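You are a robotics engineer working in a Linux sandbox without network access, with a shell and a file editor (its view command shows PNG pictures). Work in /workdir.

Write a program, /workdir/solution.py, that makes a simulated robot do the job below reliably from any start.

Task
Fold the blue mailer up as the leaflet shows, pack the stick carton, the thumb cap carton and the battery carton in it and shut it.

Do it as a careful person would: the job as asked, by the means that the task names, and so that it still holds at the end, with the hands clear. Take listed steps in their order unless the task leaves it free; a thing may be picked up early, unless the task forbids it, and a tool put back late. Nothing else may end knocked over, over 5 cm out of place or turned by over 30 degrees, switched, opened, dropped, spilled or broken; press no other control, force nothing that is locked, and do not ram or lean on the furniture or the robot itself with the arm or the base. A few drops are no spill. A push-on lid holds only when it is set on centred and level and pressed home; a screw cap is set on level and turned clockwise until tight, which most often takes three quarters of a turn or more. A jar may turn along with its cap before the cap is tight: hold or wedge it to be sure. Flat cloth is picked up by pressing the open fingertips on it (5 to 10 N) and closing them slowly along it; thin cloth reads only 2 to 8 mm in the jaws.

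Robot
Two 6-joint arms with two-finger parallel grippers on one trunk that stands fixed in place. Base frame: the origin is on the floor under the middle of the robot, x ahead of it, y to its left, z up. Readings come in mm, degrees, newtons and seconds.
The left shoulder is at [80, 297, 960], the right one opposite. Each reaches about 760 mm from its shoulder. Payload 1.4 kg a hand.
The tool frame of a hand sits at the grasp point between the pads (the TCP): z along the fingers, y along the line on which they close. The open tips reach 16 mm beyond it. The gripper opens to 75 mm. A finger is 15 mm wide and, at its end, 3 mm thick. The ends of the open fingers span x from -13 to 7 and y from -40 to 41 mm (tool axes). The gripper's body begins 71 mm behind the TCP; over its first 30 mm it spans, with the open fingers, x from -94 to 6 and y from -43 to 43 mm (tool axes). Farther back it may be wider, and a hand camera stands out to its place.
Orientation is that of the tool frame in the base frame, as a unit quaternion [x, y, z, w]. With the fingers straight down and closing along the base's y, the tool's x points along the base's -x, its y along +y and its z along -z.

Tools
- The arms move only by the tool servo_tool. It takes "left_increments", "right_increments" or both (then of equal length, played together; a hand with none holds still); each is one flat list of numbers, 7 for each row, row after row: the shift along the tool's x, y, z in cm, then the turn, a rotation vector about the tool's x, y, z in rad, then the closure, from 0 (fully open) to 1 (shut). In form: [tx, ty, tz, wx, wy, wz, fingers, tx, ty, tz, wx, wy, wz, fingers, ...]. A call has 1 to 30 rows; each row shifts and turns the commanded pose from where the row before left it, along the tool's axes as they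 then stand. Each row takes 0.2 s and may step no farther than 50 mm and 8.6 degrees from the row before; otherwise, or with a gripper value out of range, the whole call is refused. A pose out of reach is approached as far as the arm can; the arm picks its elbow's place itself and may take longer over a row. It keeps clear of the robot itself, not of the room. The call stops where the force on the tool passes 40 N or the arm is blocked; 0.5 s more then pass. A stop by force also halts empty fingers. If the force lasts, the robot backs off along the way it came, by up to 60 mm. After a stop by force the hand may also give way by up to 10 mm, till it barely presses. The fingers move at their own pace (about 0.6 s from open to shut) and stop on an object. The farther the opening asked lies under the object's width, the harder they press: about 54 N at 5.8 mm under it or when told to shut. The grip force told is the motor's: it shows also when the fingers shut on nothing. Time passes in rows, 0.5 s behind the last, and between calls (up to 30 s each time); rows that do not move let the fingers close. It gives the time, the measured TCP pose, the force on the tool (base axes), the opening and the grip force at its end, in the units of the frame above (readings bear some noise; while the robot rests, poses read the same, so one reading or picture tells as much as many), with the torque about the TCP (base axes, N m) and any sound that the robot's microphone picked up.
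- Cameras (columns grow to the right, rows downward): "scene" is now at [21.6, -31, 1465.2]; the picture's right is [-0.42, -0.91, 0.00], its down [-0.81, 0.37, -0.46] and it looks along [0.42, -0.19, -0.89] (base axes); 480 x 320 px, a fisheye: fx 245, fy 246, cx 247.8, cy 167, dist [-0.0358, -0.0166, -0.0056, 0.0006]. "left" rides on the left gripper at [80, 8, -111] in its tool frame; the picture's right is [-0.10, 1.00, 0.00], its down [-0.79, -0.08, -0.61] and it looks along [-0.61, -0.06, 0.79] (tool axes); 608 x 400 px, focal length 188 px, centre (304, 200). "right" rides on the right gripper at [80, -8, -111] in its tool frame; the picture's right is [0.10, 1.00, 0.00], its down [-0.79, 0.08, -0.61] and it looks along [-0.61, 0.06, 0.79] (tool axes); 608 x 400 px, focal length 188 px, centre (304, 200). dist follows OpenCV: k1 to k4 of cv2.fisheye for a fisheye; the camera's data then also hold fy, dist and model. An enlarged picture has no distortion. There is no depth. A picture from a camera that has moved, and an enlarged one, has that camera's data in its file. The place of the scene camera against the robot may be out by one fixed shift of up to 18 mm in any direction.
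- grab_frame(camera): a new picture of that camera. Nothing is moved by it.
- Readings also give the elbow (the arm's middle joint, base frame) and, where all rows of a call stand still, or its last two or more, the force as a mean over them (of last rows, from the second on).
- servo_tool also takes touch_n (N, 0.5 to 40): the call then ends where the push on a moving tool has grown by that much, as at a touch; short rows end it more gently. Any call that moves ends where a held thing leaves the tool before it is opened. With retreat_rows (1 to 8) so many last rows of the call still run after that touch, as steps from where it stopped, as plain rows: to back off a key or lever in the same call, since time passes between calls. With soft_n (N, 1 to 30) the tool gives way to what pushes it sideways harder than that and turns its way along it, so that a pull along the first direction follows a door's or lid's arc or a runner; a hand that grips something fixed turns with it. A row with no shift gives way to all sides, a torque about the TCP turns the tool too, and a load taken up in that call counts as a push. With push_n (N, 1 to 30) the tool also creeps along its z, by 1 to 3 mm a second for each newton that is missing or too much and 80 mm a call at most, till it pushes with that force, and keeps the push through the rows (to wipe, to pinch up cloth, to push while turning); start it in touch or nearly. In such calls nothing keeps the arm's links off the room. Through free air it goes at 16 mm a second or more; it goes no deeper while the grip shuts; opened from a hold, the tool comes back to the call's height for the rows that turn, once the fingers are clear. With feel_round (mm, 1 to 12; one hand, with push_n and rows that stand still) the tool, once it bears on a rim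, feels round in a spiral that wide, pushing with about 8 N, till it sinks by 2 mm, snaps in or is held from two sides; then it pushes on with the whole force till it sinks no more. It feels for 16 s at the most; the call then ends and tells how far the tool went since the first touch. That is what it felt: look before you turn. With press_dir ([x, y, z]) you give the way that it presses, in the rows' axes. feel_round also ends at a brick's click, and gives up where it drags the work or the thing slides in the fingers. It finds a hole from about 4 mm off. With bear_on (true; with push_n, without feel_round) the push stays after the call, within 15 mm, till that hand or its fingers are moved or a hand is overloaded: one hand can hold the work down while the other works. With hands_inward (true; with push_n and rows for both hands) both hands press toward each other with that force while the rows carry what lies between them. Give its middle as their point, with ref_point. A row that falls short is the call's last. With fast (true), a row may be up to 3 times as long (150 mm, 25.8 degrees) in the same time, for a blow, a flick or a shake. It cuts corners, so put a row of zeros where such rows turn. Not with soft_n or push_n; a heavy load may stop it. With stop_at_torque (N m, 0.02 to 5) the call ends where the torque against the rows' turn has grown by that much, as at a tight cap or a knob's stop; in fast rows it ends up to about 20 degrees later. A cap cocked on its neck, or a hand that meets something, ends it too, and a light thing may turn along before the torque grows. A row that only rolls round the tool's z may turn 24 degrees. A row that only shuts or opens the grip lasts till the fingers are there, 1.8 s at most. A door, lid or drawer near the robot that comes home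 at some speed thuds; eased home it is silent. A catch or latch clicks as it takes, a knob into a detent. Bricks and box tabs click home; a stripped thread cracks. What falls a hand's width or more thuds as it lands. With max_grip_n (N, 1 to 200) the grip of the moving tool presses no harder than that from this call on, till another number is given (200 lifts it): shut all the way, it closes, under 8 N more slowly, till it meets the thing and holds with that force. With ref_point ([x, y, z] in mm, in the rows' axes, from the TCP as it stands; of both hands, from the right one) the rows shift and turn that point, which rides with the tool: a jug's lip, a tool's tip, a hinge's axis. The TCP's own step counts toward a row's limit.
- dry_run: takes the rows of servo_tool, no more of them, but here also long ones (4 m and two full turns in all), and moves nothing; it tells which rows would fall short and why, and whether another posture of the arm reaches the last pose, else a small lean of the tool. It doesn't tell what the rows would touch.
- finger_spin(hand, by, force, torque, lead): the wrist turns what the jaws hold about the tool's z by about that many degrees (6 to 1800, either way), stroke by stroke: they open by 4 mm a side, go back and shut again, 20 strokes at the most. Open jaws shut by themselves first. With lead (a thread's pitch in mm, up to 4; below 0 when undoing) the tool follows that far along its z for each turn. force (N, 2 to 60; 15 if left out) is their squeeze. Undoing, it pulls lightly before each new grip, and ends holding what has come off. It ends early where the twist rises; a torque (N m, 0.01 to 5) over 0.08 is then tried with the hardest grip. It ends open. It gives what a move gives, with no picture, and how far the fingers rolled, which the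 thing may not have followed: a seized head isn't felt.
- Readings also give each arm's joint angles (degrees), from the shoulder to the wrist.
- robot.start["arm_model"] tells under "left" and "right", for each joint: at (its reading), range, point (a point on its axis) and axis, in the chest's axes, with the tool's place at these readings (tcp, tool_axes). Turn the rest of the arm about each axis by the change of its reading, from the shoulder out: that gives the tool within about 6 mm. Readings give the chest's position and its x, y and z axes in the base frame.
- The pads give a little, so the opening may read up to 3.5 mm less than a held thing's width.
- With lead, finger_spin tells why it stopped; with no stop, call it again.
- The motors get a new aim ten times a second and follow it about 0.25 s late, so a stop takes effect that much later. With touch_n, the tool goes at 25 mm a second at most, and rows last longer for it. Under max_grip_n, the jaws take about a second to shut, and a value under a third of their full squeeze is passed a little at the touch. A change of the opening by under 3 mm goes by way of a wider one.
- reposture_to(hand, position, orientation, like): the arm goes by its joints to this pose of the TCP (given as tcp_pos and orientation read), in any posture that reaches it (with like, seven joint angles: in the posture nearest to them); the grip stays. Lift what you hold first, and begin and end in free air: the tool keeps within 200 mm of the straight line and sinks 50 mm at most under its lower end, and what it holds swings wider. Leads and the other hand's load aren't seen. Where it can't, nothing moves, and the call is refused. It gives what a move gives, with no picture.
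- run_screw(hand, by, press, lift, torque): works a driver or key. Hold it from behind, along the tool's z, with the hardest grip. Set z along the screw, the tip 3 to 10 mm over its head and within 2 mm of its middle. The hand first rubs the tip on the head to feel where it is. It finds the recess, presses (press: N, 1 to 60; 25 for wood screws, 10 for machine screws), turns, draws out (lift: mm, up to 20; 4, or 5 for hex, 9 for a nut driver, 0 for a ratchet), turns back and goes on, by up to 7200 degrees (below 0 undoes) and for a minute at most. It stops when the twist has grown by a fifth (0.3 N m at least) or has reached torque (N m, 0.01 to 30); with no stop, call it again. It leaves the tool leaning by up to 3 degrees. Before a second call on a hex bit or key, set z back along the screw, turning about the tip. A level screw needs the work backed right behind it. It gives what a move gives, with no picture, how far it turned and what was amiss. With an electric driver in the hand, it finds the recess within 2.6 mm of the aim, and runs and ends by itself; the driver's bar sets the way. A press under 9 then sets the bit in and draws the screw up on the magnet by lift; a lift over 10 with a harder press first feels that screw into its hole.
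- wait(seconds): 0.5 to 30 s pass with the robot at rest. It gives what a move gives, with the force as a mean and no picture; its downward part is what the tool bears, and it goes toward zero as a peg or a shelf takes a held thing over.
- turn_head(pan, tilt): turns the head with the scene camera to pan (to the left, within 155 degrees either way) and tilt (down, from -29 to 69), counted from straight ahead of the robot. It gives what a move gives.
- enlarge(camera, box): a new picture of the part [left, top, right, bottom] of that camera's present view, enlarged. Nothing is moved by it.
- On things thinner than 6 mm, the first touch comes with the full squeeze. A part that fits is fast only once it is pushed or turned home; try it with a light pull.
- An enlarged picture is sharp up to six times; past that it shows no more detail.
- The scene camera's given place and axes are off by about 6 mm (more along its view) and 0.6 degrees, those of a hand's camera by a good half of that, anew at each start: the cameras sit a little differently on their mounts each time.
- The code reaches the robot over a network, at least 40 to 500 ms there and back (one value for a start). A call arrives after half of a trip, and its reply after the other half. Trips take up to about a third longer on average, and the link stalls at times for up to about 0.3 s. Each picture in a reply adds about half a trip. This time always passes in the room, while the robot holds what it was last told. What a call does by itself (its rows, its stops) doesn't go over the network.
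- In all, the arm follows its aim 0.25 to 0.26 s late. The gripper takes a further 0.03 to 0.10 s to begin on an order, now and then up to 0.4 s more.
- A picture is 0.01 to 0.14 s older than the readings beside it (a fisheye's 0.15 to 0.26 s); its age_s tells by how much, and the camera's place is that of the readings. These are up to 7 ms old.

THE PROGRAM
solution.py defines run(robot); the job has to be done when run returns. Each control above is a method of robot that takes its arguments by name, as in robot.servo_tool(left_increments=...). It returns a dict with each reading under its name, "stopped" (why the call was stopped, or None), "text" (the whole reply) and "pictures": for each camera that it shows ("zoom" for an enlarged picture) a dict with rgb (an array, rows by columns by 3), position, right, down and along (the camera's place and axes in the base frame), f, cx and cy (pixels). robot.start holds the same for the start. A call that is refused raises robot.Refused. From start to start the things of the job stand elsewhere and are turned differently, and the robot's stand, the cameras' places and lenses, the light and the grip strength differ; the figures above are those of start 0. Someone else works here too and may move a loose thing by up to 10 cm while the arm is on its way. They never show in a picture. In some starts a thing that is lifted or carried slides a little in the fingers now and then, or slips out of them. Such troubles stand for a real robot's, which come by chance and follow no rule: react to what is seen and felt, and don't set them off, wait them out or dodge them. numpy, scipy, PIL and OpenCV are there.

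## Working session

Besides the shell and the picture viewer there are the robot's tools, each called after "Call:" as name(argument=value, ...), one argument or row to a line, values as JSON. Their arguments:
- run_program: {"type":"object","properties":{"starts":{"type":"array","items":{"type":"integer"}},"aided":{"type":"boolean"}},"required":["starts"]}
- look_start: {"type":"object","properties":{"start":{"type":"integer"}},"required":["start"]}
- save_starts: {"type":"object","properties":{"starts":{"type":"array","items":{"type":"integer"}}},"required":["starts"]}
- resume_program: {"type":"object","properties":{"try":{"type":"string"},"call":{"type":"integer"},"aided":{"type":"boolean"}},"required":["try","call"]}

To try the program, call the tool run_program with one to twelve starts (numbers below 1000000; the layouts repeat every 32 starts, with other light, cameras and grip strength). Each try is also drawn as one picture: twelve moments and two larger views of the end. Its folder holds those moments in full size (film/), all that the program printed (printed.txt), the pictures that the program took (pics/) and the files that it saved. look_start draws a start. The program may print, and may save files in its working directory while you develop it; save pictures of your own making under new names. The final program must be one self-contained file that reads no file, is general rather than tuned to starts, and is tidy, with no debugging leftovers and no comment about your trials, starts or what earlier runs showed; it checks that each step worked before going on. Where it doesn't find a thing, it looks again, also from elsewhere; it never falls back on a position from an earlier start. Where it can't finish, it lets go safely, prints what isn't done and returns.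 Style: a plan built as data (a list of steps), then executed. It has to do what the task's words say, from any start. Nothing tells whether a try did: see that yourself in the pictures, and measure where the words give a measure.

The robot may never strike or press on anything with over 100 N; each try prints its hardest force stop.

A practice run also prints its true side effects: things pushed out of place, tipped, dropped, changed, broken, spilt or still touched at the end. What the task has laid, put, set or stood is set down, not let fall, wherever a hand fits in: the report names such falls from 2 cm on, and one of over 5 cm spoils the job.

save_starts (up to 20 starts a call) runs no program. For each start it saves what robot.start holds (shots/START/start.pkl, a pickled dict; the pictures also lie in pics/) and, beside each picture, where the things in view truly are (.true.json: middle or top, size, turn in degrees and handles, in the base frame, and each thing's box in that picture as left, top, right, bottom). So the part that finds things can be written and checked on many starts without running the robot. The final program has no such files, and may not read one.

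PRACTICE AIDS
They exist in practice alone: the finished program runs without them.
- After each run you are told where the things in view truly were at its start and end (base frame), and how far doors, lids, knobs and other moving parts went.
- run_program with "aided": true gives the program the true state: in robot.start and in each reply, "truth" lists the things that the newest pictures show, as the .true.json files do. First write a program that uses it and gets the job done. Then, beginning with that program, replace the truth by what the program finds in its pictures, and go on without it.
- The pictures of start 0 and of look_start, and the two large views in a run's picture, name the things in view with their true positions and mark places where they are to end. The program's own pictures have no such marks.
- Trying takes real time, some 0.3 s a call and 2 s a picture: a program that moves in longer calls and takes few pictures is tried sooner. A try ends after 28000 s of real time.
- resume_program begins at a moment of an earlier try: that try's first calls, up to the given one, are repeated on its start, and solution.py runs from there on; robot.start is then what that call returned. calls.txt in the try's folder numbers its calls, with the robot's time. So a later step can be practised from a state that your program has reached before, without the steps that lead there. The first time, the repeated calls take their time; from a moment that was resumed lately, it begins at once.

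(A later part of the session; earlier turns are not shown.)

Call:
run_program(
  starts=[160,161,162,163,164,165,166,167,168,169,170,171],
  aided=false,
)

```text
start 160: the program ran to its end; ended at 1189 s after 388 calls; force stops 1, the hardest at 40 N; side effects: none; picture: runs/109_start160/film.png
truly, at the start (base frame, mm): blue mailer middle [409.0, 176.0, 741.0], turned -119.0 degrees; stick carton middle [423.0, -62.0, 748.0], turned 119.0 degrees; blue mailer inside top [413.0, 174.0, 743.0], turned -119.0 degrees; thumb cap carton middle [695.0, -47.0, 748.0], turned 136.0 degrees; battery carton middle [540.0, -68.0, 748.0], turned -167.0 degrees; blue mailer front wall middle [333.0, 218.0, 741.0], turned to 0.0 degrees (shut 90.0, open 0.0); blue mailer right front ear middle [282.0, 123.0, 741.0], turned to -0.0 degrees (shut 90.0, open 0.0); blue mailer left front ear middle [386.0, 312.0, 741.0], turned to -0.0 degrees (shut 90.0, open 0.0); blue mailer right outer wall middle [349.0, 67.0, 741.0], turned to -0.0 degrees (shut 90.0, open 0.0); blue mailer left outer wall middle [469.0, 285.0, 741.0], turned to -0.0 degrees (shut 90.0, open 0.0); blue mailer back wall middle [486.0, 134.0, 741.0], turned to -0.0 degrees (shut 90.0, open 0.0); blue mailer right wall top middle [331.0, 33.0, 741.0], turned to -0.0 degrees (shut 90.0, open 0.0); blue mailer left wall top middle [488.0, 319.0, 741.0], turned to -0.0 degrees (shut 90.0, open 0.0); blue mailer right back ear middle [432.0, 40.0, 741.0], turned to 0.0 degrees (shut 90.0, open 0.0); blue mailer left back ear middle [536.0, 229.0, 741.0], turned to 0.0 degrees (shut 90.0, open 0.0); blue mailer right inner wall middle [312.0, 0.0, 741.0], turned to -0.0 degrees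 (shut 90.0, open 0.0)
truly, at the end (base frame, mm): blue mailer middle [408.0, 11.0, 741.0], turned -90.0 degrees; blue mailer inside top [412.0, 11.0, 743.0], turned -90.0 degrees; thumb cap carton middle [417.0, 12.0, 768.0], turned -179.0 degrees; battery carton middle [401.0, 35.0, 751.0], turned -179.0 degrees; yellow lead middle [401.0, 474.0, 743.0]; yellow plug middle [473.0, 451.0, 746.0], turned -90.0 degrees; black lead middle [401.0, 568.0, 743.0]; yellow plug middle [473.0, 497.0, 746.0], turned -90.0 degrees; black plug middle [470.0, 545.0, 746.0], turned -90.0 degrees; black plug middle [470.0, 591.0, 746.0], turned -90.0 degrees; blue mailer left wall top middle [408.0, 97.0, 813.0], turned to 83.3 degrees (shut 90.0, open 0.0); blue mailer left front ear middle [379.0, 96.0, 776.0], turned to 89.6 degrees (shut 90.0, open 0.0); blue mailer left outer wall middle [408.0, 100.0, 777.0], turned to 89.6 degrees (shut 90.0, open 0.0); blue mailer left inner wall middle [408.0, 93.0, 779.0], turned to 96.1 degrees (shut 90.0, open 0.0); red plug middle [473.0, 639.0, 746.0], turned -90.0 degrees; blue mailer left lid wing middle [411.0, 85.0, 784.0], turned to 96.3 degrees (shut 90.0, open 0.0)
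truly, parts that move: blue mailer front wall turns from 90 (shut) to 0 (open) degrees: 0 at the start, -50.8 to 149.9 on the way, 89.4 at the end; blue mailer right front ear turns from 90 (shut) to 0 (open) degrees: -0 at the start, -32.9 to 166.4 on the way, 89.5 at the end; blue mailer left front ear turns from 90 (shut) to 0 (open) degrees: -0 at the start, -32.9 to 166.5 on the way, 89.6 at the end; blue mailer right outer wall turns from 90 (shut) to 0 (open) degrees: -0 at the start, -2.9 to 90.4 on the way, 89.6 at the end; blue mailer left outer wall turns from 90 (shut) to 0 (open) degrees: -0 at the start, -3.4 to 90.5 on the way, 89.6 at the end; blue mailer back wall turns from 90 (shut) to 0 (open) degrees: -0 at the start, -0.1 to 139.4 on the way, 90.8 at the end; blue mailer right wall top turns from 90 (shut) to 0 (open) degrees: -0 at the start, -1.5 to 99.3 on the way, 85.8 at the end; blue mailer left wall top turns from 90 (shut) to 0 (open) degrees: -0 at the start, -0 to 87.6 on the way, 83.3 at the end
The mailer is folded, packed and shut.

start 161: the program ran to its end; ended at 988 s after 366 calls; force stops 0; side effects: none; picture: runs/109_start161/film.png
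truly, at the start (base frame, mm): blue mailer middle [354.0, 169.0, 741.0], turned -89.0 degrees; stick carton middle [537.0, -88.0, 748.0], turned -109.0 degrees; blue mailer inside top [358.0, 169.0, 743.0], turned -89.0 degrees; thumb cap carton middle [358.0, -127.0, 748.0], turned -134.0 degrees; battery carton middle [449.0, -27.0, 748.0], turned 172.0 degrees; blue mailer front wall middle [267.0, 167.0, 741.0], turned to 0.0 degrees (shut 90.0, open 0.0); blue mailer left outer wall middle [352.0, 293.0, 741.0], turned to -0.0 degrees (shut 90.0, open 0.0); blue mailer back wall middle [441.0, 170.0, 741.0], turned to -0.0 degrees (shut 90.0, open 0.0); blue mailer left front ear middle [266.0, 275.0, 741.0], turned to -0.0 degrees (shut 90.0, open 0.0); blue mailer left back ear middle [437.0, 278.0, 741.0], turned to 0.0 degrees (shut 90.0, open 0.0); blue mailer left wall top middle [351.0, 332.0, 741.0], turned to -0.0 degrees (shut 90.0, open 0.0); blue mailer right outer wall middle [355.0, 45.0, 741.0], turned to -0.0 degrees (shut 90.0, open 0.0); blue mailer right front ear middle [270.0, 60.0, 741.0], turned to -0.0 degrees (shut 90.0, open 0.0); blue mailer right back ear middle [441.0, 62.0, 741.0], turned to 0.0 degrees (shut 90.0, open 0.0); blue mailer right inner wall middle [357.0, -32.0, 741.0], turned to -0.0 degrees (shut 90.0, open 0.0); blue mailer left inner wall middle [350.0, 369.0, 741.0], turned to -0.0 degrees (shut 90.0, open 0.0)
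truly, at the end (base frame, mm): blue mailer middle [403.0, 22.0, 741.0], turned -93.0 degrees; stick carton middle [409.0, 19.0, 767.0], turned 177.0 degrees; blue mailer inside top [407.0, 22.0, 743.0], turned -93.0 degrees; thumb cap carton middle [396.0, 46.0, 751.0], turned 177.0 degrees; battery carton middle [399.0, -9.0, 751.0], turned 177.0 degrees; yellow lead middle [352.0, 524.0, 743.0]; yellow plug middle [423.0, 501.0, 746.0], turned -90.0 degrees; yellow plug middle [423.0, 547.0, 746.0], turned -90.0 degrees; black lead middle [351.0, 618.0, 743.0]; black plug middle [420.0, 595.0, 746.0], turned -90.0 degrees; black plug middle [420.0, 641.0, 746.0], turned -90.0 degrees; blue mailer left wall top middle [407.0, 107.0, 813.0], turned to 89.0 degrees (shut 90.0, open 0.0); blue mailer left front ear middle [378.0, 108.0, 776.0], turned to 89.9 degrees (shut 90.0, open 0.0); blue mailer left outer wall middle [407.0, 110.0, 777.0], turned to 89.6 degrees (shut 90.0, open 0.0); blue mailer left inner wall middle [407.0, 103.0, 778.0], turned to 90.4 degrees (shut 90.0, open 0.0); blue mailer left lid wing middle [409.0, 96.0, 784.0], turned to 95.4 degrees (shut 90.0, open 0.0)
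truly, parts that move: blue mailer front wall turns from 90 (shut) to 0 (open) degrees: 0 at the start, -48.1 to 156.7 on the way, 89.4 at the end; blue mailer left outer wall turns from 90 (shut) to 0 (open) degrees: -0 at the start, -3 to 90.5 on the way, 89.6 at the end; blue mailer back wall turns from 90 (shut) to 0 (open) degrees: -0 at the start, -0.1 to 138.7 on the way, 91 at the end; blue mailer left front ear turns from 90 (shut) to 0 (open) degrees: -0 at the start, -57.4 to 165.3 on the way, 89.9 at the end; blue mailer left back ear turns from 90 (shut) to 0 (open) degrees: 0 at the start, -1.3 to 139 on the way, 89.5 at the end; blue mailer left wall top turns from 90 (shut) to 0 (open) degrees: -0 at the start, -0 to 93.2 on the way, 89 at the end; blue mailer right outer wall turns from 90 (shut) to 0 (open) degrees: -0 at the start, -2.9 to 90.3 on the way, 89.6 at the end; blue mailer right front ear turns from 90 (shut) to 0 (open) degrees: -0 at the start, -57.4 to 158.4 on the way, 89.5 at the end
The mailer is folded, packed and shut.

start 162: the program ran to its end; ended at 1078 s after 335 calls; force stops 0; side effects: none; picture: runs/109_start162/film.png
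truly, at the start (base frame, mm): blue mailer middle [444.0, 132.0, 741.0], turned -72.0 degrees; stick carton middle [403.0, -184.0, 748.0], turned -81.0 degrees; blue mailer inside top [447.0, 133.0, 743.0], turned -72.0 degrees; thumb cap carton middle [689.0, -179.0, 748.0], turned -20.0 degrees; battery carton middle [508.0, -178.0, 748.0], turned -49.0 degrees; blue mailer front wall middle [361.0, 106.0, 741.0], turned to -0.0 degrees (shut 90.0, open 0.0); blue mailer left front ear middle [330.0, 209.0, 741.0], turned to -0.0 degrees (shut 90.0, open 0.0); blue mailer right front ear middle [394.0, 3.0, 741.0], turned to -0.0 degrees (shut 90.0, open 0.0); blue mailer right inner wall middle [504.0, -60.0, 741.0], turned to -0.0 degrees (shut 90.0, open 0.0); blue mailer left outer wall middle [406.0, 250.0, 741.0], turned to -0.0 degrees (shut 90.0, open 0.0); blue mailer right wall top middle [493.0, -23.0, 741.0], turned to -0.0 degrees (shut 90.0, open 0.0); blue mailer right outer wall middle [481.0, 14.0, 741.0], turned to -0.0 degrees (shut 90.0, open 0.0); blue mailer left wall top middle [395.0, 287.0, 741.0], turned to -0.0 degrees (shut 90.0, open 0.0); blue mailer left inner wall middle [383.0, 323.0, 741.0], turned to -0.0 degrees (shut 90.0, open 0.0); blue mailer back wall middle [527.0, 158.0, 741.0], turned to -0.0 degrees (shut 90.0, open 0.0); blue mailer left back ear middle [493.0, 260.0, 741.0], turned to 0.0 degrees (shut 90.0, open 0.0)
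truly, at the end (base frame, mm): blue mailer middle [404.0, 13.0, 741.0], turned -91.0 degrees; blue mailer inside top [408.0, 13.0, 743.0], turned -91.0 degrees; thumb cap carton middle [413.0, 12.0, 768.0], turned -2.0 degrees; yellow lead middle [451.0, 424.0, 743.0]; black lead middle [451.0, 518.0, 743.0]; yellow plug middle [523.0, 401.0, 746.0], turned -90.0 degrees; yellow plug middle [523.0, 447.0, 746.0], turned -90.0 degrees; black plug middle [520.0, 495.0, 746.0], turned -90.0 degrees; black plug middle [520.0, 541.0, 746.0], turned -90.0 degrees; blue mailer left wall top middle [406.0, 98.0, 813.0], turned to 89.6 degrees (shut 90.0, open 0.0); red plug middle [523.0, 589.0, 746.0], turned -90.0 degrees; blue mailer right wall top middle [403.0, -72.0, 813.0], turned to 82.7 degrees (shut 90.0, open 0.0); blue mailer left front ear middle [377.0, 98.0, 776.0], turned to 89.9 degrees (shut 90.0, open 0.0); blue mailer right front ear middle [374.0, -72.0, 776.0], turned to 89.5 degrees (shut 90.0, open 0.0); blue mailer left outer wall middle [406.0, 102.0, 777.0], turned to 89.6 degrees (shut 90.0, open 0.0); blue mailer right outer wall middle [403.0, -75.0, 777.0], turned to 89.7 degrees (shut 90.0, open 0.0)
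truly, parts that move: blue mailer front wall turns from 90 (shut) to 0 (open) degrees: -0 at the start, -49.2 to 152.7 on the way, 89.8 at the end; blue mailer left front ear turns from 90 (shut) to 0 (open) degrees: -0 at the start, -43.7 to 162.8 on the way, 89.9 at the end; blue mailer right front ear turns from 90 (shut) to 0 (open) degrees: -0 at the start, -43.7 to 163.9 on the way, 89.5 at the end; blue mailer right inner wall turns from 90 (shut) to 0 (open) degrees: -0 at the start, -1.6 to 110 on the way, 96.7 at the end; blue mailer left outer wall turns from 90 (shut) to 0 (open) degrees: -0 at the start, -2.9 to 90.4 on the way, 89.6 at the end; blue mailer right wall top turns from 90 (shut) to 0 (open) degrees: -0 at the start, -1.6 to 98.9 on the way, 82.7 at the end; blue mailer right outer wall turns from 90 (shut) to 0 (open) degrees: -0 at the start, -2.9 to 90.3 on the way, 89.7 at the end; blue mailer left wall top turns from 90 (shut) to 0 (open) degrees: -0 at the start, -0 to 92.3 on the way, 89.6 at the end
The mailer is folded, packed and shut.

start 163: the program ran to its end; ended at 743 s after 268 calls; force stops 0; side effects: none; picture: runs/109_start163/film.png
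truly, at the start (base frame, mm): blue mailer middle [429.0, 134.0, 741.0], turned -85.0 degrees; stick carton middle [584.0, -113.0, 748.0], turned 144.0 degrees; blue mailer inside top [433.0, 134.0, 743.0], turned -85.0 degrees; thumb cap carton middle [436.0, -159.0, 748.0], turned -103.0 degrees; battery carton middle [299.0, -177.0, 748.0], turned -157.0 degrees; blue mailer front wall middle [343.0, 126.0, 741.0], turned to 0.0 degrees (shut 90.0, open 0.0); blue mailer right inner wall middle [447.0, -66.0, 741.0], turned to -0.0 degrees (shut 90.0, open 0.0); blue mailer left front ear middle [334.0, 233.0, 741.0], turned to -0.0 degrees (shut 90.0, open 0.0); blue mailer right wall top middle [444.0, -28.0, 741.0], turned to -0.0 degrees (shut 90.0, open 0.0); blue mailer right front ear middle [354.0, 19.0, 741.0], turned to -0.0 degrees (shut 90.0, open 0.0); blue mailer left outer wall middle [418.0, 257.0, 741.0], turned to -0.0 degrees (shut 90.0, open 0.0); blue mailer right outer wall middle [440.0, 11.0, 741.0], turned to -0.0 degrees (shut 90.0, open 0.0); blue mailer left wall top middle [414.0, 296.0, 741.0], turned to -0.0 degrees (shut 90.0, open 0.0); blue mailer left inner wall middle [411.0, 334.0, 741.0], turned to -0.0 degrees (shut 90.0, open 0.0); blue mailer back wall middle [516.0, 142.0, 741.0], turned to -0.0 degrees (shut 90.0, open 0.0); blue mailer left back ear middle [504.0, 249.0, 741.0], turned to 0.0 degrees (shut 90.0, open 0.0)
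truly, at the end (base frame, mm): blue mailer middle [402.0, 18.0, 741.0], turned -91.0 degrees; stick carton middle [531.0, -121.0, 748.0], turned 179.0 degrees; blue mailer inside top [406.0, 18.0, 743.0], turned -91.0 degrees; thumb cap carton middle [573.0, -201.0, 748.0], turned -180.0 degrees; battery carton middle [514.0, -202.0, 748.0], turned -178.0 degrees; yellow lead middle [351.0, 474.0, 743.0]; yellow plug middle [423.0, 451.0, 746.0], turned -90.0 degrees; yellow plug middle [423.0, 497.0, 746.0], turned -90.0 degrees; black lead middle [351.0, 568.0, 743.0]; black plug middle [420.0, 545.0, 746.0], turned -90.0 degrees; blue mailer left inner wall middle [405.0, 142.0, 822.0], turned to 35.3 degrees (shut 90.0, open 0.0); blue mailer left wall top middle [406.0, 161.0, 790.0], turned to 49.7 degrees (shut 90.0, open 0.0); black plug middle [420.0, 591.0, 746.0], turned -90.0 degrees; blue mailer right inner wall middle [398.0, -183.0, 743.0], turned to 0.7 degrees (shut 90.0, open 0.0); red plug middle [423.0, 639.0, 746.0], turned -90.0 degrees; blue mailer left outer wall middle [405.0, 134.0, 764.0], turned to 39.1 degrees (shut 90.0, open 0.0)
truly, parts that move: blue mailer front wall turns from 90 (shut) to 0 (open) degrees: 0 at the start, -48.3 to 151.2 on the way, 90.5 at the end; blue mailer right inner wall turns from 90 (shut) to 0 (open) degrees: -0 at the start, -0 to 0.8 on the way, 0.7 at the end; blue mailer left front ear turns from 90 (shut) to 0 (open) degrees: -0 at the start, -38 to 162.3 on the way, 94.3 at the end; blue mailer right wall top turns from 90 (shut) to 0 (open) degrees: -0 at the start, -0 to 1.6 on the way, 0.8 at the end; blue mailer right front ear turns from 90 (shut) to 0 (open) degrees: -0 at the start, -38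 to 166 on the way, 77.6 at the end; blue mailer left outer wall turns from 90 (shut) to 0 (open) degrees: -0 at the start, -3 to 90.4 on the way, 39.1 at the end; blue mailer right outer wall turns from 90 (shut) to 0 (open) degrees: -0 at the start, -0.2 to 4.1 on the way, 0.4 at the end; blue mailer left wall top turns from 90 (shut) to 0 (open) degrees: -0 at the start, -0 to 91.2 on the way, 49.7 at the end
Could not roll the left wall over: the fingers have not got the card.
Not done: roll the left wall over, loosen the right side flap, roll the right wall over, open the box wide, stand the box for packing, pack the first carton, pack the second carton, pack the third carton, fold the tuck flap, fold the right wing, fold the left wing, tip the lid forward, shut the lid, take the hands away

start 164: the program ran to its end; ended at 1147 s after 400 calls; force stops 0; side effects: none; picture: runs/109_start164/film.png
truly, at the start (base frame, mm): blue mailer middle [454.0, 231.0, 741.0], turned -76.0 degrees; stick carton middle [505.0, -78.0, 748.0], turned 29.0 degrees; blue mailer inside top [458.0, 232.0, 743.0], turned -76.0 degrees; thumb cap carton middle [641.0, -45.0, 748.0], turned 89.0 degrees; battery carton middle [654.0, 36.0, 748.0], turned 28.0 degrees; blue mailer front wall middle [371.0, 210.0, 741.0], turned to 0.0 degrees (shut 90.0, open 0.0); blue mailer right front ear middle [398.0, 106.0, 741.0], turned to -0.0 degrees (shut 90.0, open 0.0); blue mailer left front ear middle [345.0, 314.0, 741.0], turned to -0.0 degrees (shut 90.0, open 0.0); blue mailer right outer wall middle [485.0, 111.0, 741.0], turned to -0.0 degrees (shut 90.0, open 0.0); blue mailer right wall top middle [495.0, 74.0, 741.0], turned to -0.0 degrees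 (shut 90.0, open 0.0); blue mailer left outer wall middle [424.0, 351.0, 741.0], turned to -0.0 degrees (shut 90.0, open 0.0); blue mailer right inner wall middle [504.0, 37.0, 741.0], turned to -0.0 degrees (shut 90.0, open 0.0); blue mailer left wall top middle [414.0, 389.0, 741.0], turned to -0.0 degrees (shut 90.0, open 0.0); blue mailer back wall middle [539.0, 253.0, 741.0], turned to -0.0 degrees (shut 90.0, open 0.0); blue mailer right back ear middle [564.0, 148.0, 741.0], turned to 0.0 degrees (shut 90.0, open 0.0); blue mailer left inner wall middle [405.0, 426.0, 741.0], turned to -0.0 degrees (shut 90.0, open 0.0)
truly, at the end (base frame, mm): blue mailer middle [396.0, 9.0, 741.0], turned -91.0 degrees; blue mailer inside top [400.0, 8.0, 743.0], turned -91.0 degrees; thumb cap carton middle [390.0, -18.0, 751.0], turned -1.0 degrees; battery carton middle [408.0, 6.0, 768.0], turned -2.0 degrees; yellow lead middle [452.0, 524.0, 743.0]; blue mailer left wall top middle [397.0, 94.0, 813.0], turned to 82.2 degrees (shut 90.0, open 0.0); yellow plug middle [523.0, 501.0, 746.0], turned -90.0 degrees; blue mailer left front ear middle [368.0, 94.0, 776.0], turned to 89.5 degrees (shut 90.0, open 0.0); blue mailer left outer wall middle [397.0, 97.0, 777.0], turned to 89.7 degrees (shut 90.0, open 0.0); black lead middle [451.0, 618.0, 743.0]; blue mailer left inner wall middle [397.0, 90.0, 779.0], turned to 97.1 degrees (shut 90.0, open 0.0); yellow plug middle [523.0, 547.0, 746.0], turned -90.0 degrees; blue mailer left lid wing middle [400.0, 82.0, 784.0], turned to 97.6 degrees (shut 90.0, open 0.0); blue mailer left back ear middle [425.0, 93.0, 775.0], turned to 89.5 degrees (shut 90.0, open 0.0); blue mailer right wall top middle [395.0, -77.0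, 813.0], turned to 83.8 degrees (shut 90.0, open 0.0); black plug middle [520.0, 595.0, 746.0], turned -90.0 degrees
truly, parts that move: blue mailer front wall turns from 90 (shut) to 0 (open) degrees: 0 at the start, -48 to 147.6 on the way, 89.7 at the end; blue mailer right front ear turns from 90 (shut) to 0 (open) degrees: -0 at the start, -25.9 to 166 on the way, 89.5 at the end; blue mailer left front ear turns from 90 (shut) to 0 (open) degrees: -0 at the start, -25.9 to 163.8 on the way, 89.5 at the end; blue mailer right outer wall turns from 90 (shut) to 0 (open) degrees: -0 at the start, -2.8 to 90.3 on the way, 89.6 at the end; blue mailer right wall top turns from 90 (shut) to 0 (open) degrees: -0 at the start, -1.5 to 98.4 on the way, 83.8 at the end; blue mailer left outer wall turns from 90 (shut) to 0 (open) degrees: -0 at the start, -3.3 to 90.5 on the way, 89.7 at the end; blue mailer right inner wall turns from 90 (shut) to 0 (open) degrees: -0 at the start, -1.5 to 109.8 on the way, 95.5 at the end; blue mailer left wall top turns from 90 (shut) to 0 (open) degrees: -0 at the start, -0 to 88.7 on the way, 82.2 at the end
The mailer is folded, packed and shut.

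start 165: the program ran to its end; ended at 1011 s after 365 calls; force stops 0; side effects: none; picture: runs/109_start165/film.png
truly, at the start (base frame, mm): blue mailer middle [400.0, 146.0, 741.0], turned -82.0 degrees; stick carton middle [622.0, -54.0, 748.0], turned 52.0 degrees; blue mailer inside top [404.0, 147.0, 743.0], turned -82.0 degrees; thumb cap carton middle [446.0, -167.0, 748.0], turned 96.0 degrees; battery carton middle [380.0, -129.0, 748.0], turned -108.0 degrees; blue mailer front wall middle [314.0, 133.0, 741.0], turned to 0.0 degrees (shut 90.0, open 0.0); blue mailer right inner wall middle [430.0, -53.0, 741.0], turned to -0.0 degrees (shut 90.0, open 0.0); blue mailer right front ear middle [331.0, 27.0, 741.0], turned to -0.0 degrees (shut 90.0, open 0.0); blue mailer left front ear middle [300.0, 240.0, 741.0], turned to -0.0 degrees (shut 90.0, open 0.0); blue mailer right wall top middle [424.0, -15.0, 741.0], turned to -0.0 degrees (shut 90.0, open 0.0); blue mailer right outer wall middle [418.0, 23.0, 741.0], turned to -0.0 degrees (shut 90.0, open 0.0); blue mailer left outer wall middle [382.0, 269.0, 741.0], turned to -0.0 degrees (shut 90.0, open 0.0); blue mailer left wall top middle [376.0, 307.0, 741.0], turned to -0.0 degrees (shut 90.0, open 0.0); blue mailer back wall middle [486.0, 159.0, 741.0], turned to -0.0 degrees (shut 90.0, open 0.0); blue mailer left inner wall middle [371.0, 345.0, 741.0], turned to -0.0 degrees (shut 90.0, open 0.0); blue mailer left back ear middle [469.0, 265.0, 741.0], turned to 0.0 degrees (shut 90.0, open 0.0)
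truly, at the end (base frame, mm): blue mailer middle [404.0, 18.0, 741.0], turned -91.0 degrees; blue mailer inside top [408.0, 18.0, 743.0], turned -91.0 degrees; thumb cap carton middle [402.0, -10.0, 751.0], turned 178.0 degrees; yellow lead middle [401.0, 474.0, 743.0]; black lead middle [401.0, 568.0, 743.0]; yellow plug middle [473.0, 451.0, 746.0], turned -90.0 degrees; yellow plug middle [473.0, 497.0, 746.0], turned -90.0 degrees; black plug middle [470.0, 545.0, 746.0], turned -90.0 degrees; black plug middle [470.0, 591.0, 746.0], turned -90.0 degrees; red plug middle [473.0, 639.0, 746.0], turned -90.0 degrees; blue mailer right wall top middle [402.0, -67.0, 813.0], turned to 83.9 degrees (shut 90.0, open 0.0); blue mailer left wall top middle [405.0, 103.0, 813.0], turned to 88.8 degrees (shut 90.0, open 0.0); blue mailer right front ear middle [373.0, -67.0, 776.0], turned to 89.5 degrees (shut 90.0, open 0.0); blue mailer right outer wall middle [402.0, -70.0, 777.0], turned to 89.6 degrees (shut 90.0, open 0.0); blue mailer left front ear middle [376.0, 104.0, 776.0], turned to 89.7 degrees (shut 90.0, open 0.0); blue mailer right inner wall middle [402.0, -63.0, 779.0], turned to 95.5 degrees (shut 90.0, open 0.0)
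truly, parts that move: blue mailer front wall turns from 90 (shut) to 0 (open) degrees: 0 at the start, -48 to 153.5 on the way, 89.2 at the end; blue mailer right inner wall turns from 90 (shut) to 0 (open) degrees: -0 at the start, -1.5 to 110.9 on the way, 95.5 at the end; blue mailer right front ear turns from 90 (shut) to 0 (open) degrees: -0 at the start, -46.6 to 164.8 on the way, 89.5 at the end; blue mailer left front ear turns from 90 (shut) to 0 (open) degrees: -0 at the start, -46.6 to 159.8 on the way, 89.7 at the end; blue mailer right wall top turns from 90 (shut) to 0 (open) degrees: -0 at the start, -1.5 to 99 on the way, 83.9 at the end; blue mailer right outer wall turns from 90 (shut) to 0 (open) degrees: -0 at the start, -2.8 to 90.3 on the way, 89.6 at the end; blue mailer left outer wall turns from 90 (shut) to 0 (open) degrees: -0 at the start, -3.1 to 90.4 on the way, 89.6 at the end; blue mailer left wall top turns from 90 (shut) to 0 (open) degrees: -0 at the start, -0 to 91.4 on the way, 88.8 at the end
The mailer is folded, packed and shut.

start 166: the program ran to its end; ended at 1103 s after 362 calls; force stops 0; side effects: none; picture: runs/109_start166/film.png
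truly, at the start (base frame, mm): blue mailer middle [380.0, 134.0, 741.0], turned -91.0 degrees; stick carton middle [285.0, -150.0, 748.0], turned 59.0 degrees; blue mailer inside top [384.0, 134.0, 743.0], turned -91.0 degrees; thumb cap carton middle [395.0, -153.0, 748.0], turned -24.0 degrees; battery carton middle [471.0, -156.0, 748.0], turned -118.0 degrees; blue mailer front wall middle [293.0, 136.0, 741.0], turned to 0.0 degrees (shut 90.0, open 0.0); blue mailer right front ear middle [293.0, 28.0, 741.0], turned to -0.0 degrees (shut 90.0, open 0.0); blue mailer right outer wall middle [378.0, 10.0, 741.0], turned to -0.0 degrees (shut 90.0, open 0.0); blue mailer right inner wall middle [377.0, -66.0, 741.0], turned to -0.0 degrees (shut 90.0, open 0.0); blue mailer left front ear middle [296.0, 243.0, 741.0], turned to -0.0 degrees (shut 90.0, open 0.0); blue mailer right wall top middle [378.0, -28.0, 741.0], turned to -0.0 degrees (shut 90.0, open 0.0); blue mailer back wall middle [467.0, 133.0, 741.0], turned to -0.0 degrees (shut 90.0, open 0.0); blue mailer right back ear middle [464.0, 26.0, 741.0], turned to 0.0 degrees (shut 90.0, open 0.0); blue mailer left outer wall middle [382.0, 258.0, 741.0], turned to -0.0 degrees (shut 90.0, open 0.0); blue mailer left back ear middle [467.0, 241.0, 741.0], turned to 0.0 degrees (shut 90.0, open 0.0); blue mailer left wall top middle [382.0, 297.0, 741.0], turned to -0.0 degrees (shut 90.0, open 0.0)
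truly, at the end (base frame, mm): blue mailer middle [403.0, 23.0, 741.0], turned -89.0 degrees; blue mailer inside top [407.0, 23.0, 743.0], turned -89.0 degrees; thumb cap carton middle [400.0, -6.0, 751.0], turned 3.0 degrees; yellow lead middle [351.0, 474.0, 743.0]; yellow plug middle [423.0, 451.0, 746.0], turned -90.0 degrees; yellow plug middle [423.0, 497.0, 746.0], turned -90.0 degrees; black lead middle [351.0, 568.0, 743.0]; black plug middle [420.0, 545.0, 746.0], turned -90.0 degrees; black plug middle [420.0, 591.0, 746.0], turned -90.0 degrees; blue mailer left wall top middle [401.0, 108.0, 813.0], turned to 88.5 degrees (shut 90.0, open 0.0); blue mailer left front ear middle [372.0, 107.0, 776.0], turned to 89.9 degrees (shut 90.0, open 0.0); blue mailer left outer wall middle [401.0, 111.0, 777.0], turned to 89.6 degrees (shut 90.0, open 0.0); red plug middle [423.0, 639.0, 746.0], turned -90.0 degrees; blue mailer left inner wall middle [401.0, 104.0, 778.0], turned to 91.0 degrees (shut 90.0, open 0.0); blue mailer left lid wing middle [404.0, 97.0, 784.0], turned to 97.5 degrees (shut 90.0, open 0.0); blue mailer left back ear middle [429.0, 109.0, 775.0], turned to 89.5 degrees (shut 90.0, open 0.0)
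truly, parts that move: blue mailer front wall turns from 90 (shut) to 0 (open) degrees: 0 at the start, -46.3 to 153.4 on the way, 89.2 at the end; blue mailer right front ear turns from 90 (shut) to 0 (open) degrees: -0 at the start, -46.3 to 161 on the way, 89.5 at the end; blue mailer right outer wall turns from 90 (shut) to 0 (open) degrees: -0 at the start, -3 to 90.3 on the way, 89.7 at the end; blue mailer right inner wall turns from 90 (shut) to 0 (open) degrees: -0 at the start, -1.5 to 110 on the way, 97.6 at the end; blue mailer left front ear turns from 90 (shut) to 0 (open) degrees: -0 at the start, -46.3 to 163.1 on the way, 89.9 at the end; blue mailer right wall top turns from 90 (shut) to 0 (open) degrees: -0 at the start, -1.5 to 99.2 on the way, 81.8 at the end; blue mailer back wall turns from 90 (shut) to 0 (open) degrees: -0 at the start, -0.1 to 138.5 on the way, 91.1 at the end; blue mailer right back ear turns from 90 (shut) to 0 (open) degrees: 0 at the start, 0 to 138.5 on the way, 89.5 at the end
The mailer is folded, packed and shut.

start 167: the program ran to its end; ended at 1112 s after 372 calls; force stops 0; side effects: none; picture: runs/109_start167/film.png
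truly, at the start (base frame, mm): blue mailer middle [468.0, 224.0, 741.0], turned -95.0 degrees; stick carton middle [353.0, -16.0, 748.0], turned -48.0 degrees; blue mailer inside top [472.0, 223.0, 743.0], turned -95.0 degrees; thumb cap carton middle [478.0, -85.0, 748.0], turned -127.0 degrees; battery carton middle [350.0, -104.0, 748.0], turned -60.0 degrees; blue mailer front wall middle [381.0, 231.0, 741.0], turned to 0.0 degrees (shut 90.0, open 0.0); blue mailer right front ear middle [373.0, 124.0, 741.0], turned to -0.0 degrees (shut 90.0, open 0.0); blue mailer right outer wall middle [457.0, 100.0, 741.0], turned to -0.0 degrees (shut 90.0, open 0.0); blue mailer left front ear middle [392.0, 338.0, 741.0], turned to -0.0 degrees (shut 90.0, open 0.0); blue mailer right wall top middle [454.0, 61.0, 741.0], turned to -0.0 degrees (shut 90.0, open 0.0); blue mailer right inner wall middle [450.0, 24.0, 741.0], turned to -0.0 degrees (shut 90.0, open 0.0); blue mailer left outer wall middle [478.0, 347.0, 741.0], turned to -0.0 degrees (shut 90.0, open 0.0); blue mailer back wall middle [555.0, 216.0, 741.0], turned to -0.0 degrees (shut 90.0, open 0.0); blue mailer right back ear middle [544.0, 109.0, 741.0], turned to 0.0 degrees (shut 90.0, open 0.0); blue mailer left wall top middle [482.0, 386.0, 741.0], turned to -0.0 degrees (shut 90.0, open 0.0); blue mailer left back ear middle [562.0, 323.0, 741.0], turned to 0.0 degrees (shut 90.0, open 0.0)
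truly, at the end (base frame, mm): blue mailer middle [403.0, 11.0, 741.0], turned -91.0 degrees; stick carton middle [398.0, -19.0, 751.0], turned 179.0 degrees; blue mailer inside top [407.0, 11.0, 743.0], turned -91.0 degrees; thumb cap carton middle [412.0, 10.0, 768.0], turned 179.0 degrees; battery carton middle [395.0, 37.0, 751.0], turned 179.0 degrees; yellow lead middle [401.0, 524.0, 743.0]; yellow plug middle [472.0, 501.0, 746.0], turned -90.0 degrees; yellow plug middle [472.0, 547.0, 746.0], turned -90.0 degrees; black lead middle [401.0, 618.0, 743.0]; black plug middle [470.0, 595.0, 746.0], turned -90.0 degrees; blue mailer left wall top middle [404.0, 97.0, 812.0], turned to 93.9 degrees (shut 90.0, open 0.0); blue mailer left front ear middle [376.0, 97.0, 775.0], turned to 90.0 degrees (shut 90.0, open 0.0); black plug middle [470.0, 641.0, 746.0], turned -90.0 degrees; blue mailer left outer wall middle [404.0, 100.0, 777.0], turned to 89.6 degrees (shut 90.0, open 0.0); blue mailer right wall top middle [401.0, -74.0, 813.0], turned to 82.5 degrees (shut 90.0, open 0.0); blue mailer left inner wall middle [404.0, 93.0, 777.0], turned to 85.5 degrees (shut 90.0, open 0.0)
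truly, parts that move: blue mailer front wall turns from 90 (shut) to 0 (open) degrees: 0 at the start, -47.4 to 152.4 on the way, 90.7 at the end; blue mailer right front ear turns from 90 (shut) to 0 (open) degrees: -0 at the start, -42.6 to 163.6 on the way, 89.5 at the end; blue mailer right outer wall turns from 90 (shut) to 0 (open) degrees: -0 at the start, -2.7 to 90.3 on the way, 89.7 at the end; blue mailer left front ear turns from 90 (shut) to 0 (open) degrees: -0 at the start, -42.6 to 163.4 on the way, 90 at the end; blue mailer right wall top turns from 90 (shut) to 0 (open) degrees: -0 at the start, -1.5 to 98.9 on the way, 82.5 at the end; blue mailer right inner wall turns from 90 (shut) to 0 (open) degrees: -0 at the start, -1.5 to 110 on the way, 96.8 at the end; blue mailer left outer wall turns from 90 (shut) to 0 (open) degrees: -0 at the start, -3.3 to 90.4 on the way, 89.6 at the end; blue mailer back wall turns from 90 (shut) to 0 (open) degrees: -0 at the start, -0 to 138.8 on the way, 89.5 at the end
The mailer is folded, packed and shut.

start 168: the program ran to its end; ended at 1066 s after 387 calls; force stops 0; side effects: none; picture: runs/109_start168/film.png
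truly, at the start (base frame, mm): blue mailer middle [392.0, 201.0, 741.0], turned -75.0 degrees; stick carton middle [519.0, -66.0, 748.0], turned -132.0 degrees; blue mailer inside top [396.0, 202.0, 743.0], turned -75.0 degrees; thumb cap carton middle [406.0, -134.0, 748.0], turned -179.0 degrees; battery carton middle [323.0, -88.0, 748.0], turned 41.0 degrees; blue mailer right inner wall middle [444.0, 7.0, 741.0], turned to -0.0 degrees (shut 90.0, open 0.0); blue mailer right front ear middle [337.0, 75.0, 741.0], turned to -0.0 degrees (shut 90.0, open 0.0); blue mailer front wall middle [308.0, 178.0, 741.0], turned to 0.0 degrees (shut 90.0, open 0.0); blue mailer right wall top middle [434.0, 43.0, 741.0], turned to -0.0 degrees (shut 90.0, open 0.0); blue mailer left front ear middle [282.0, 283.0, 741.0], turned to -0.0 degrees (shut 90.0, open 0.0); blue mailer left outer wall middle [360.0, 320.0, 741.0], turned to -0.0 degrees (shut 90.0, open 0.0); blue mailer right outer wall middle [424.0, 81.0, 741.0], turned to -0.0 degrees (shut 90.0, open 0.0); blue mailer left wall top middle [350.0, 358.0, 741.0], turned to -0.0 degrees (shut 90.0, open 0.0); blue mailer back wall middle [476.0, 223.0, 741.0], turned to -0.0 degrees (shut 90.0, open 0.0); blue mailer left back ear middle [447.0, 327.0, 741.0], turned to 0.0 degrees (shut 90.0, open 0.0); blue mailer left inner wall middle [340.0, 395.0, 741.0], turned to -0.0 degrees (shut 90.0, open 0.0)
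truly, at the end (base frame, mm): blue mailer middle [405.0, 23.0, 741.0], turned -89.0 degrees; stick carton middle [400.0, 21.0, 767.0], turned -179.0 degrees; blue mailer inside top [409.0, 23.0, 743.0], turned -89.0 degrees; yellow lead middle [351.0, 524.0, 743.0]; yellow plug middle [422.0, 501.0, 746.0], turned -90.0 degrees; yellow plug middle [422.0, 547.0, 746.0], turned -90.0 degrees; blue mailer left wall top middle [403.0, 109.0, 813.0], turned to 89.1 degrees (shut 90.0, open 0.0); black lead middle [351.0, 618.0, 743.0]; black plug middle [420.0, 595.0, 746.0], turned -90.0 degrees; blue mailer left front ear middle [374.0, 108.0, 776.0], turned to 89.8 degrees (shut 90.0, open 0.0); blue mailer left outer wall middle [403.0, 112.0, 777.0], turned to 89.6 degrees (shut 90.0, open 0.0); blue mailer left inner wall middle [403.0, 105.0, 778.0], turned to 90.3 degrees (shut 90.0, open 0.0); blue mailer left lid wing middle [406.0, 97.0, 784.0], turned to 96.6 degrees (shut 90.0, open 0.0); blue mailer left back ear middle [432.0, 109.0, 775.0], turned to 89.5 degrees (shut 90.0, open 0.0); black plug middle [420.0, 641.0, 746.0], turned -90.0 degrees; blue mailer lid middle [406.0, 23.0, 810.0], turned to 91.8 degrees (shut 90.0, open 0.0)
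truly, parts that move: blue mailer right inner wall turns from 90 (shut) to 0 (open) degrees: -0 at the start, -1.6 to 110.1 on the way, 96.9 at the end; blue mailer right front ear turns from 90 (shut) to 0 (open) degrees: -0 at the start, -40.1 to 159.5 on the way, 89.5 at the end; blue mailer front wall turns from 90 (shut) to 0 (open) degrees: 0 at the start, -51.3 to 151.8 on the way, 89.5 at the end; blue mailer right wall top turns from 90 (shut) to 0 (open) degrees: -0 at the start, -1.6 to 99 on the way, 82.4 at the end; blue mailer left front ear turns from 90 (shut) to 0 (open) degrees: -0 at the start, -40.1 to 161.9 on the way, 89.8 at the end; blue mailer left outer wall turns from 90 (shut) to 0 (open) degrees: -0 at the start, -2.9 to 90.4 on the way, 89.6 at the end; blue mailer right outer wall turns from 90 (shut) to 0 (open) degrees: -0 at the start, -2.9 to 90.3 on the way, 89.7 at the end; blue mailer left wall top turns from 90 (shut) to 0 (open) degrees: -0 at the start, -0 to 91.6 on the way, 89.1 at the end
The mailer is folded, packed and shut.

start 169: the program ran to its end; ended at 1080 s after 382 calls; force stops 0; side effects: none; picture: runs/109_start169/film.png
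truly, at the start (base frame, mm): blue mailer middle [460.0, 208.0, 741.0], turned -78.0 degrees; stick carton middle [478.0, -94.0, 748.0], turned 116.0 degrees; blue mailer inside top [463.0, 209.0, 743.0], turned -78.0 degrees; thumb cap carton middle [622.0, 16.0, 748.0], turned -96.0 degrees; battery carton middle [579.0, -106.0, 748.0], turned 85.0 degrees; blue mailer front wall middle [375.0, 190.0, 741.0], turned to 0.0 degrees (shut 90.0, open 0.0); blue mailer left front ear middle [353.0, 295.0, 741.0], turned to -0.0 degrees (shut 90.0, open 0.0); blue mailer right front ear middle [399.0, 85.0, 741.0], turned to -0.0 degrees (shut 90.0, open 0.0); blue mailer left outer wall middle [433.0, 329.0, 741.0], turned to -0.0 degrees (shut 90.0, open 0.0); blue mailer right outer wall middle [486.0, 87.0, 741.0], turned to -0.0 degrees (shut 90.0, open 0.0); blue mailer left wall top middle [425.0, 367.0, 741.0], turned to -0.0 degrees (shut 90.0, open 0.0); blue mailer back wall middle [545.0, 227.0, 741.0], turned to -0.0 degrees (shut 90.0, open 0.0); blue mailer right wall top middle [494.0, 49.0, 741.0], turned to -0.0 degrees (shut 90.0, open 0.0); blue mailer left back ear middle [520.0, 332.0, 741.0], turned to 0.0 degrees (shut 90.0, open 0.0); blue mailer left inner wall middle [417.0, 404.0, 741.0], turned to -0.0 degrees (shut 90.0, open 0.0); blue mailer right back ear middle [566.0, 121.0, 741.0], turned to 0.0 degrees (shut 90.0, open 0.0)
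truly, at the end (base frame, mm): blue mailer middle [398.0, 14.0, 741.0], turned -89.0 degrees; stick carton middle [411.0, -13.0, 751.0], turned 0.0 degrees; blue mailer inside top [402.0, 14.0, 743.0], turned -89.0 degrees; thumb cap carton middle [409.0, 18.0, 768.0], turned -179.0 degrees; battery carton middle [396.0, 42.0, 751.0], turned 0.0 degrees; yellow lead middle [452.0, 524.0, 743.0]; yellow plug middle [523.0, 501.0, 746.0], turned -90.0 degrees; black lead middle [451.0, 618.0, 743.0]; yellow plug middle [523.0, 547.0, 746.0], turned -90.0 degrees; blue mailer right wall top middle [399.0, -71.0, 813.0], turned to 89.4 degrees (shut 90.0, open 0.0); black plug middle [520.0, 595.0, 746.0], turned -90.0 degrees; blue mailer right front ear middle [370.0, -71.0, 776.0], turned to 89.5 degrees (shut 90.0, open 0.0); blue mailer right outer wall middle [399.0, -74.0, 777.0], turned to 89.6 degrees (shut 90.0, open 0.0); blue mailer left wall top middle [397.0, 100.0, 812.0], turned to 91.0 degrees (shut 90.0, open 0.0); blue mailer right inner wall middle [399.0, -67.0, 778.0], turned to 90.1 degrees (shut 90.0, open 0.0); blue mailer right lid wing middle [402.0, -58.0, 785.0], turned to 99.3 degrees (shut 90.0, open 0.0)
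truly, parts that move: blue mailer front wall turns from 90 (shut) to 0 (open) degrees: 0 at the start, -49.2 to 154.6 on the way, 89.6 at the end; blue mailer left front ear turns from 90 (shut) to 0 (open) degrees: -0 at the start, -50.3 to 163.4 on the way, 89.9 at the end; blue mailer right front ear turns from 90 (shut) to 0 (open) degrees: -0 at the start, -50.3 to 160.4 on the way, 89.5 at the end; blue mailer left outer wall turns from 90 (shut) to 0 (open) degrees: -0 at the start, -2.9 to 90.4 on the way, 89.6 at the end; blue mailer right outer wall turns from 90 (shut) to 0 (open) degrees: -0 at the start, -2.8 to 90.4 on the way, 89.6 at the end; blue mailer left wall top turns from 90 (shut) to 0 (open) degrees: -0 at the start, -0 to 92.2 on the way, 91 at the end; blue mailer back wall turns from 90 (shut) to 0 (open) degrees: -0 at the start, -1.5 to 139.2 on the way, 90.7 at the end; blue mailer right wall top turns from 90 (shut) to 0 (open) degrees: -0 at the start, -1.5 to 97.6 on the way, 89.4 at the end
The mailer is folded, packed and shut.

start 170: the program ran to its end; ended at 1076 s after 396 calls; force stops 1, the hardest at 40 N; side effects: none; picture: runs/109_start170/film.png
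truly, at the start (base frame, mm): blue mailer middle [397.0, 264.0, 741.0], turned -64.0 degrees; stick carton middle [379.0, 35.0, 748.0], turned -57.0 degrees; blue mailer inside top [400.0, 266.0, 743.0], turned -64.0 degrees; thumb cap carton middle [607.0, 49.0, 748.0], turned -13.0 degrees; battery carton middle [585.0, -53.0, 748.0], turned 18.0 degrees; blue mailer front wall middle [318.0, 227.0, 741.0], turned to 0.0 degrees (shut 90.0, open 0.0); blue mailer left front ear middle [273.0, 324.0, 741.0], turned to -0.0 degrees (shut 90.0, open 0.0); blue mailer right front ear middle [366.0, 130.0, 741.0], turned to -0.0 degrees (shut 90.0, open 0.0); blue mailer left outer wall middle [343.0, 376.0, 741.0], turned to -0.0 degrees (shut 90.0, open 0.0); blue mailer right outer wall middle [450.0, 152.0, 741.0], turned to -0.0 degrees (shut 90.0, open 0.0); blue mailer back wall middle [475.0, 302.0, 741.0], turned to -0.0 degrees (shut 90.0, open 0.0); blue mailer left wall top middle [326.0, 411.0, 741.0], turned to -0.0 degrees (shut 90.0, open 0.0); blue mailer right wall top middle [467.0, 117.0, 741.0], turned to -0.0 degrees (shut 90.0, open 0.0); blue mailer left back ear middle [427.0, 398.0, 741.0], turned to 0.0 degrees (shut 90.0, open 0.0); blue mailer right back ear middle [520.0, 204.0, 741.0], turned to 0.0 degrees (shut 90.0, open 0.0); blue mailer left inner wall middle [310.0, 445.0, 741.0], turned to -0.0 degrees (shut 90.0, open 0.0)
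truly, at the end (base frame, mm): blue mailer middle [401.0, 16.0, 741.0], turned -90.0 degrees; stick carton middle [397.0, 42.0, 751.0], turned 179.0 degrees; blue mailer inside top [405.0, 16.0, 743.0], turned -90.0 degrees; thumb cap carton middle [415.0, 15.0, 768.0], turned -1.0 degrees; battery carton middle [394.0, -13.0, 751.0], turned -1.0 degrees; yellow lead middle [402.0, 574.0, 743.0]; yellow plug middle [473.0, 551.0, 746.0], turned -90.0 degrees; blue mailer left wall top middle [401.0, 102.0, 813.0], turned to 90.0 degrees (shut 90.0, open 0.0); yellow plug middle [473.0, 597.0, 746.0], turned -90.0 degrees; blue mailer left front ear middle [372.0, 102.0, 776.0], turned to 89.8 degrees (shut 90.0, open 0.0); blue mailer left outer wall middle [402.0, 105.0, 777.0], turned to 89.6 degrees (shut 90.0, open 0.0); blue mailer left inner wall middle [401.0, 98.0, 778.0], turned to 89.4 degrees (shut 90.0, open 0.0); blue mailer left lid wing middle [404.0, 92.0, 784.0], turned to 92.5 degrees (shut 90.0, open 0.0); black lead middle [401.0, 668.0, 743.0]; blue mailer left back ear middle [430.0, 101.0, 775.0], turned to 89.5 degrees (shut 90.0, open 0.0); black plug middle [470.0, 645.0, 746.0], turned -90.0 degrees
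truly, parts that move: blue mailer front wall turns from 90 (shut) to 0 (open) degrees: 0 at the start, -51.5 to 155.6 on the way, 89.4 at the end; blue mailer left front ear turns from 90 (shut) to 0 (open) degrees: -0 at the start, -53.9 to 161.6 on the way, 89.8 at the end; blue mailer right front ear turns from 90 (shut) to 0 (open) degrees: -0 at the start, -53.9 to 165.6 on the way, 89.5 at the end; blue mailer left outer wall turns from 90 (shut) to 0 (open) degrees: -0 at the start, -2.9 to 90.4 on the way, 89.6 at the end; blue mailer right outer wall turns from 90 (shut) to 0 (open) degrees: -0 at the start, -2.9 to 90.3 on the way, 89.6 at the end; blue mailer back wall turns from 90 (shut) to 0 (open) degrees: -0 at the start, -0.1 to 139.5 on the way, 90.9 at the end; blue mailer left wall top turns from 90 (shut) to 0 (open) degrees: -0 at the start, -0 to 92.6 on the way, 90 at the end; blue mailer right wall top turns from 90 (shut) to 0 (open) degrees: -0 at the start, -1.5 to 99.1 on the way, 83.5 at the end
The mailer is folded, packed and shut.

start 171: the program ran to its end; ended at 1019 s after 343 calls; force stops 0; side effects: none; picture: runs/109_start171/film.png
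truly, at the start (base frame, mm): blue mailer middle [407.0, 59.0, 741.0], turned -83.0 degrees; stick carton middle [381.0, -243.0, 748.0], turned 163.0 degrees; blue mailer inside top [411.0, 59.0, 743.0], turned -83.0 degrees; thumb cap carton middle [583.0, -174.0, 748.0], turned 2.0 degrees; battery carton middle [354.0, -139.0, 748.0], turned -106.0 degrees; blue mailer front wall middle [321.0, 48.0, 741.0], turned to 0.0 degrees (shut 90.0, open 0.0); blue mailer right inner wall middle [432.0, -140.0, 741.0], turned to -0.0 degrees (shut 90.0, open 0.0); blue mailer left front ear middle [308.0, 155.0, 741.0], turned to -0.0 degrees (shut 90.0, open 0.0); blue mailer right front ear middle [336.0, -59.0, 741.0], turned to -0.0 degrees (shut 90.0, open 0.0); blue mailer right wall top middle [428.0, -103.0, 741.0], turned to -0.0 degrees (shut 90.0, open 0.0); blue mailer right outer wall middle [423.0, -64.0, 741.0], turned to -0.0 degrees (shut 90.0, open 0.0); blue mailer left outer wall middle [391.0, 182.0, 741.0], turned to -0.0 degrees (shut 90.0, open 0.0); blue mailer left wall top middle [386.0, 220.0, 741.0], turned to -0.0 degrees (shut 90.0, open 0.0); blue mailer back wall middle [493.0, 70.0, 741.0], turned to -0.0 degrees (shut 90.0, open 0.0); blue mailer right back ear middle [505.0, -37.0, 741.0], turned to 0.0 degrees (shut 90.0, open 0.0); blue mailer left inner wall middle [381.0, 258.0, 741.0], turned to -0.0 degrees (shut 90.0, open 0.0)
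truly, at the end (base frame, mm): blue mailer middle [400.0, 18.0, 741.0], turned -91.0 degrees; blue mailer inside top [404.0, 18.0, 743.0], turned -91.0 degrees; thumb cap carton middle [395.0, 18.0, 768.0], turned -1.0 degrees; yellow lead middle [401.0, 374.0, 743.0]; black lead middle [401.0, 468.0, 743.0]; yellow plug middle [473.0, 397.0, 746.0], turned -90.0 degrees; black plug middle [470.0, 445.0, 746.0], turned -90.0 degrees; yellow plug middle [473.0, 351.0, 746.0], turned -90.0 degrees; black plug middle [470.0, 491.0, 746.0], turned -90.0 degrees; red plug middle [473.0, 539.0, 746.0], turned -90.0 degrees; blue mailer left wall top middle [401.0, 103.0, 812.0], turned to 94.0 degrees (shut 90.0, open 0.0); blue mailer left front ear middle [372.0, 104.0, 775.0], turned to 89.7 degrees (shut 90.0, open 0.0); blue mailer left outer wall middle [401.0, 107.0, 777.0], turned to 89.6 degrees (shut 90.0, open 0.0); blue mailer left inner wall middle [401.0, 100.0, 777.0], turned to 85.4 degrees (shut 90.0, open 0.0); blue mailer left lid wing middle [405.0, 93.0, 784.0], turned to 95.0 degrees (shut 90.0, open 0.0); blue mailer left back ear middle [430.0, 103.0, 776.0], turned to 89.5 degrees (shut 90.0, open 0.0)
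truly, parts that move: blue mailer front wall turns from 90 (shut) to 0 (open) degrees: 0 at the start, -48.7 to 155.8 on the way, 90.7 at the end; blue mailer right inner wall turns from 90 (shut) to 0 (open) degrees: -0 at the start, -1.5 to 109.7 on the way, 96.7 at the end; blue mailer left front ear turns from 90 (shut) to 0 (open) degrees: -0 at the start, -54.6 to 164.8 on the way, 89.7 at the end; blue mailer right front ear turns from 90 (shut) to 0 (open) degrees: -0 at the start, -54.6 to 163.2 on the way, 89.5 at the end; blue mailer right wall top turns from 90 (shut) to 0 (open) degrees: -0 at the start, -1.5 to 98.8 on the way, 82.7 at the end; blue mailer right outer wall turns from 90 (shut) to 0 (open) degrees: -0 at the start, -2.4 to 90.3 on the way, 89.7 at the end; blue mailer left outer wall turns from 90 (shut) to 0 (open) degrees: -0 at the start, -3 to 90.4 on the way, 89.6 at the end; blue mailer left wall top turns from 90 (shut) to 0 (open) degrees: -0 at the start, -0 to 94.3 on the way, 94 at the end
The mailer is folded, packed and shut.
```

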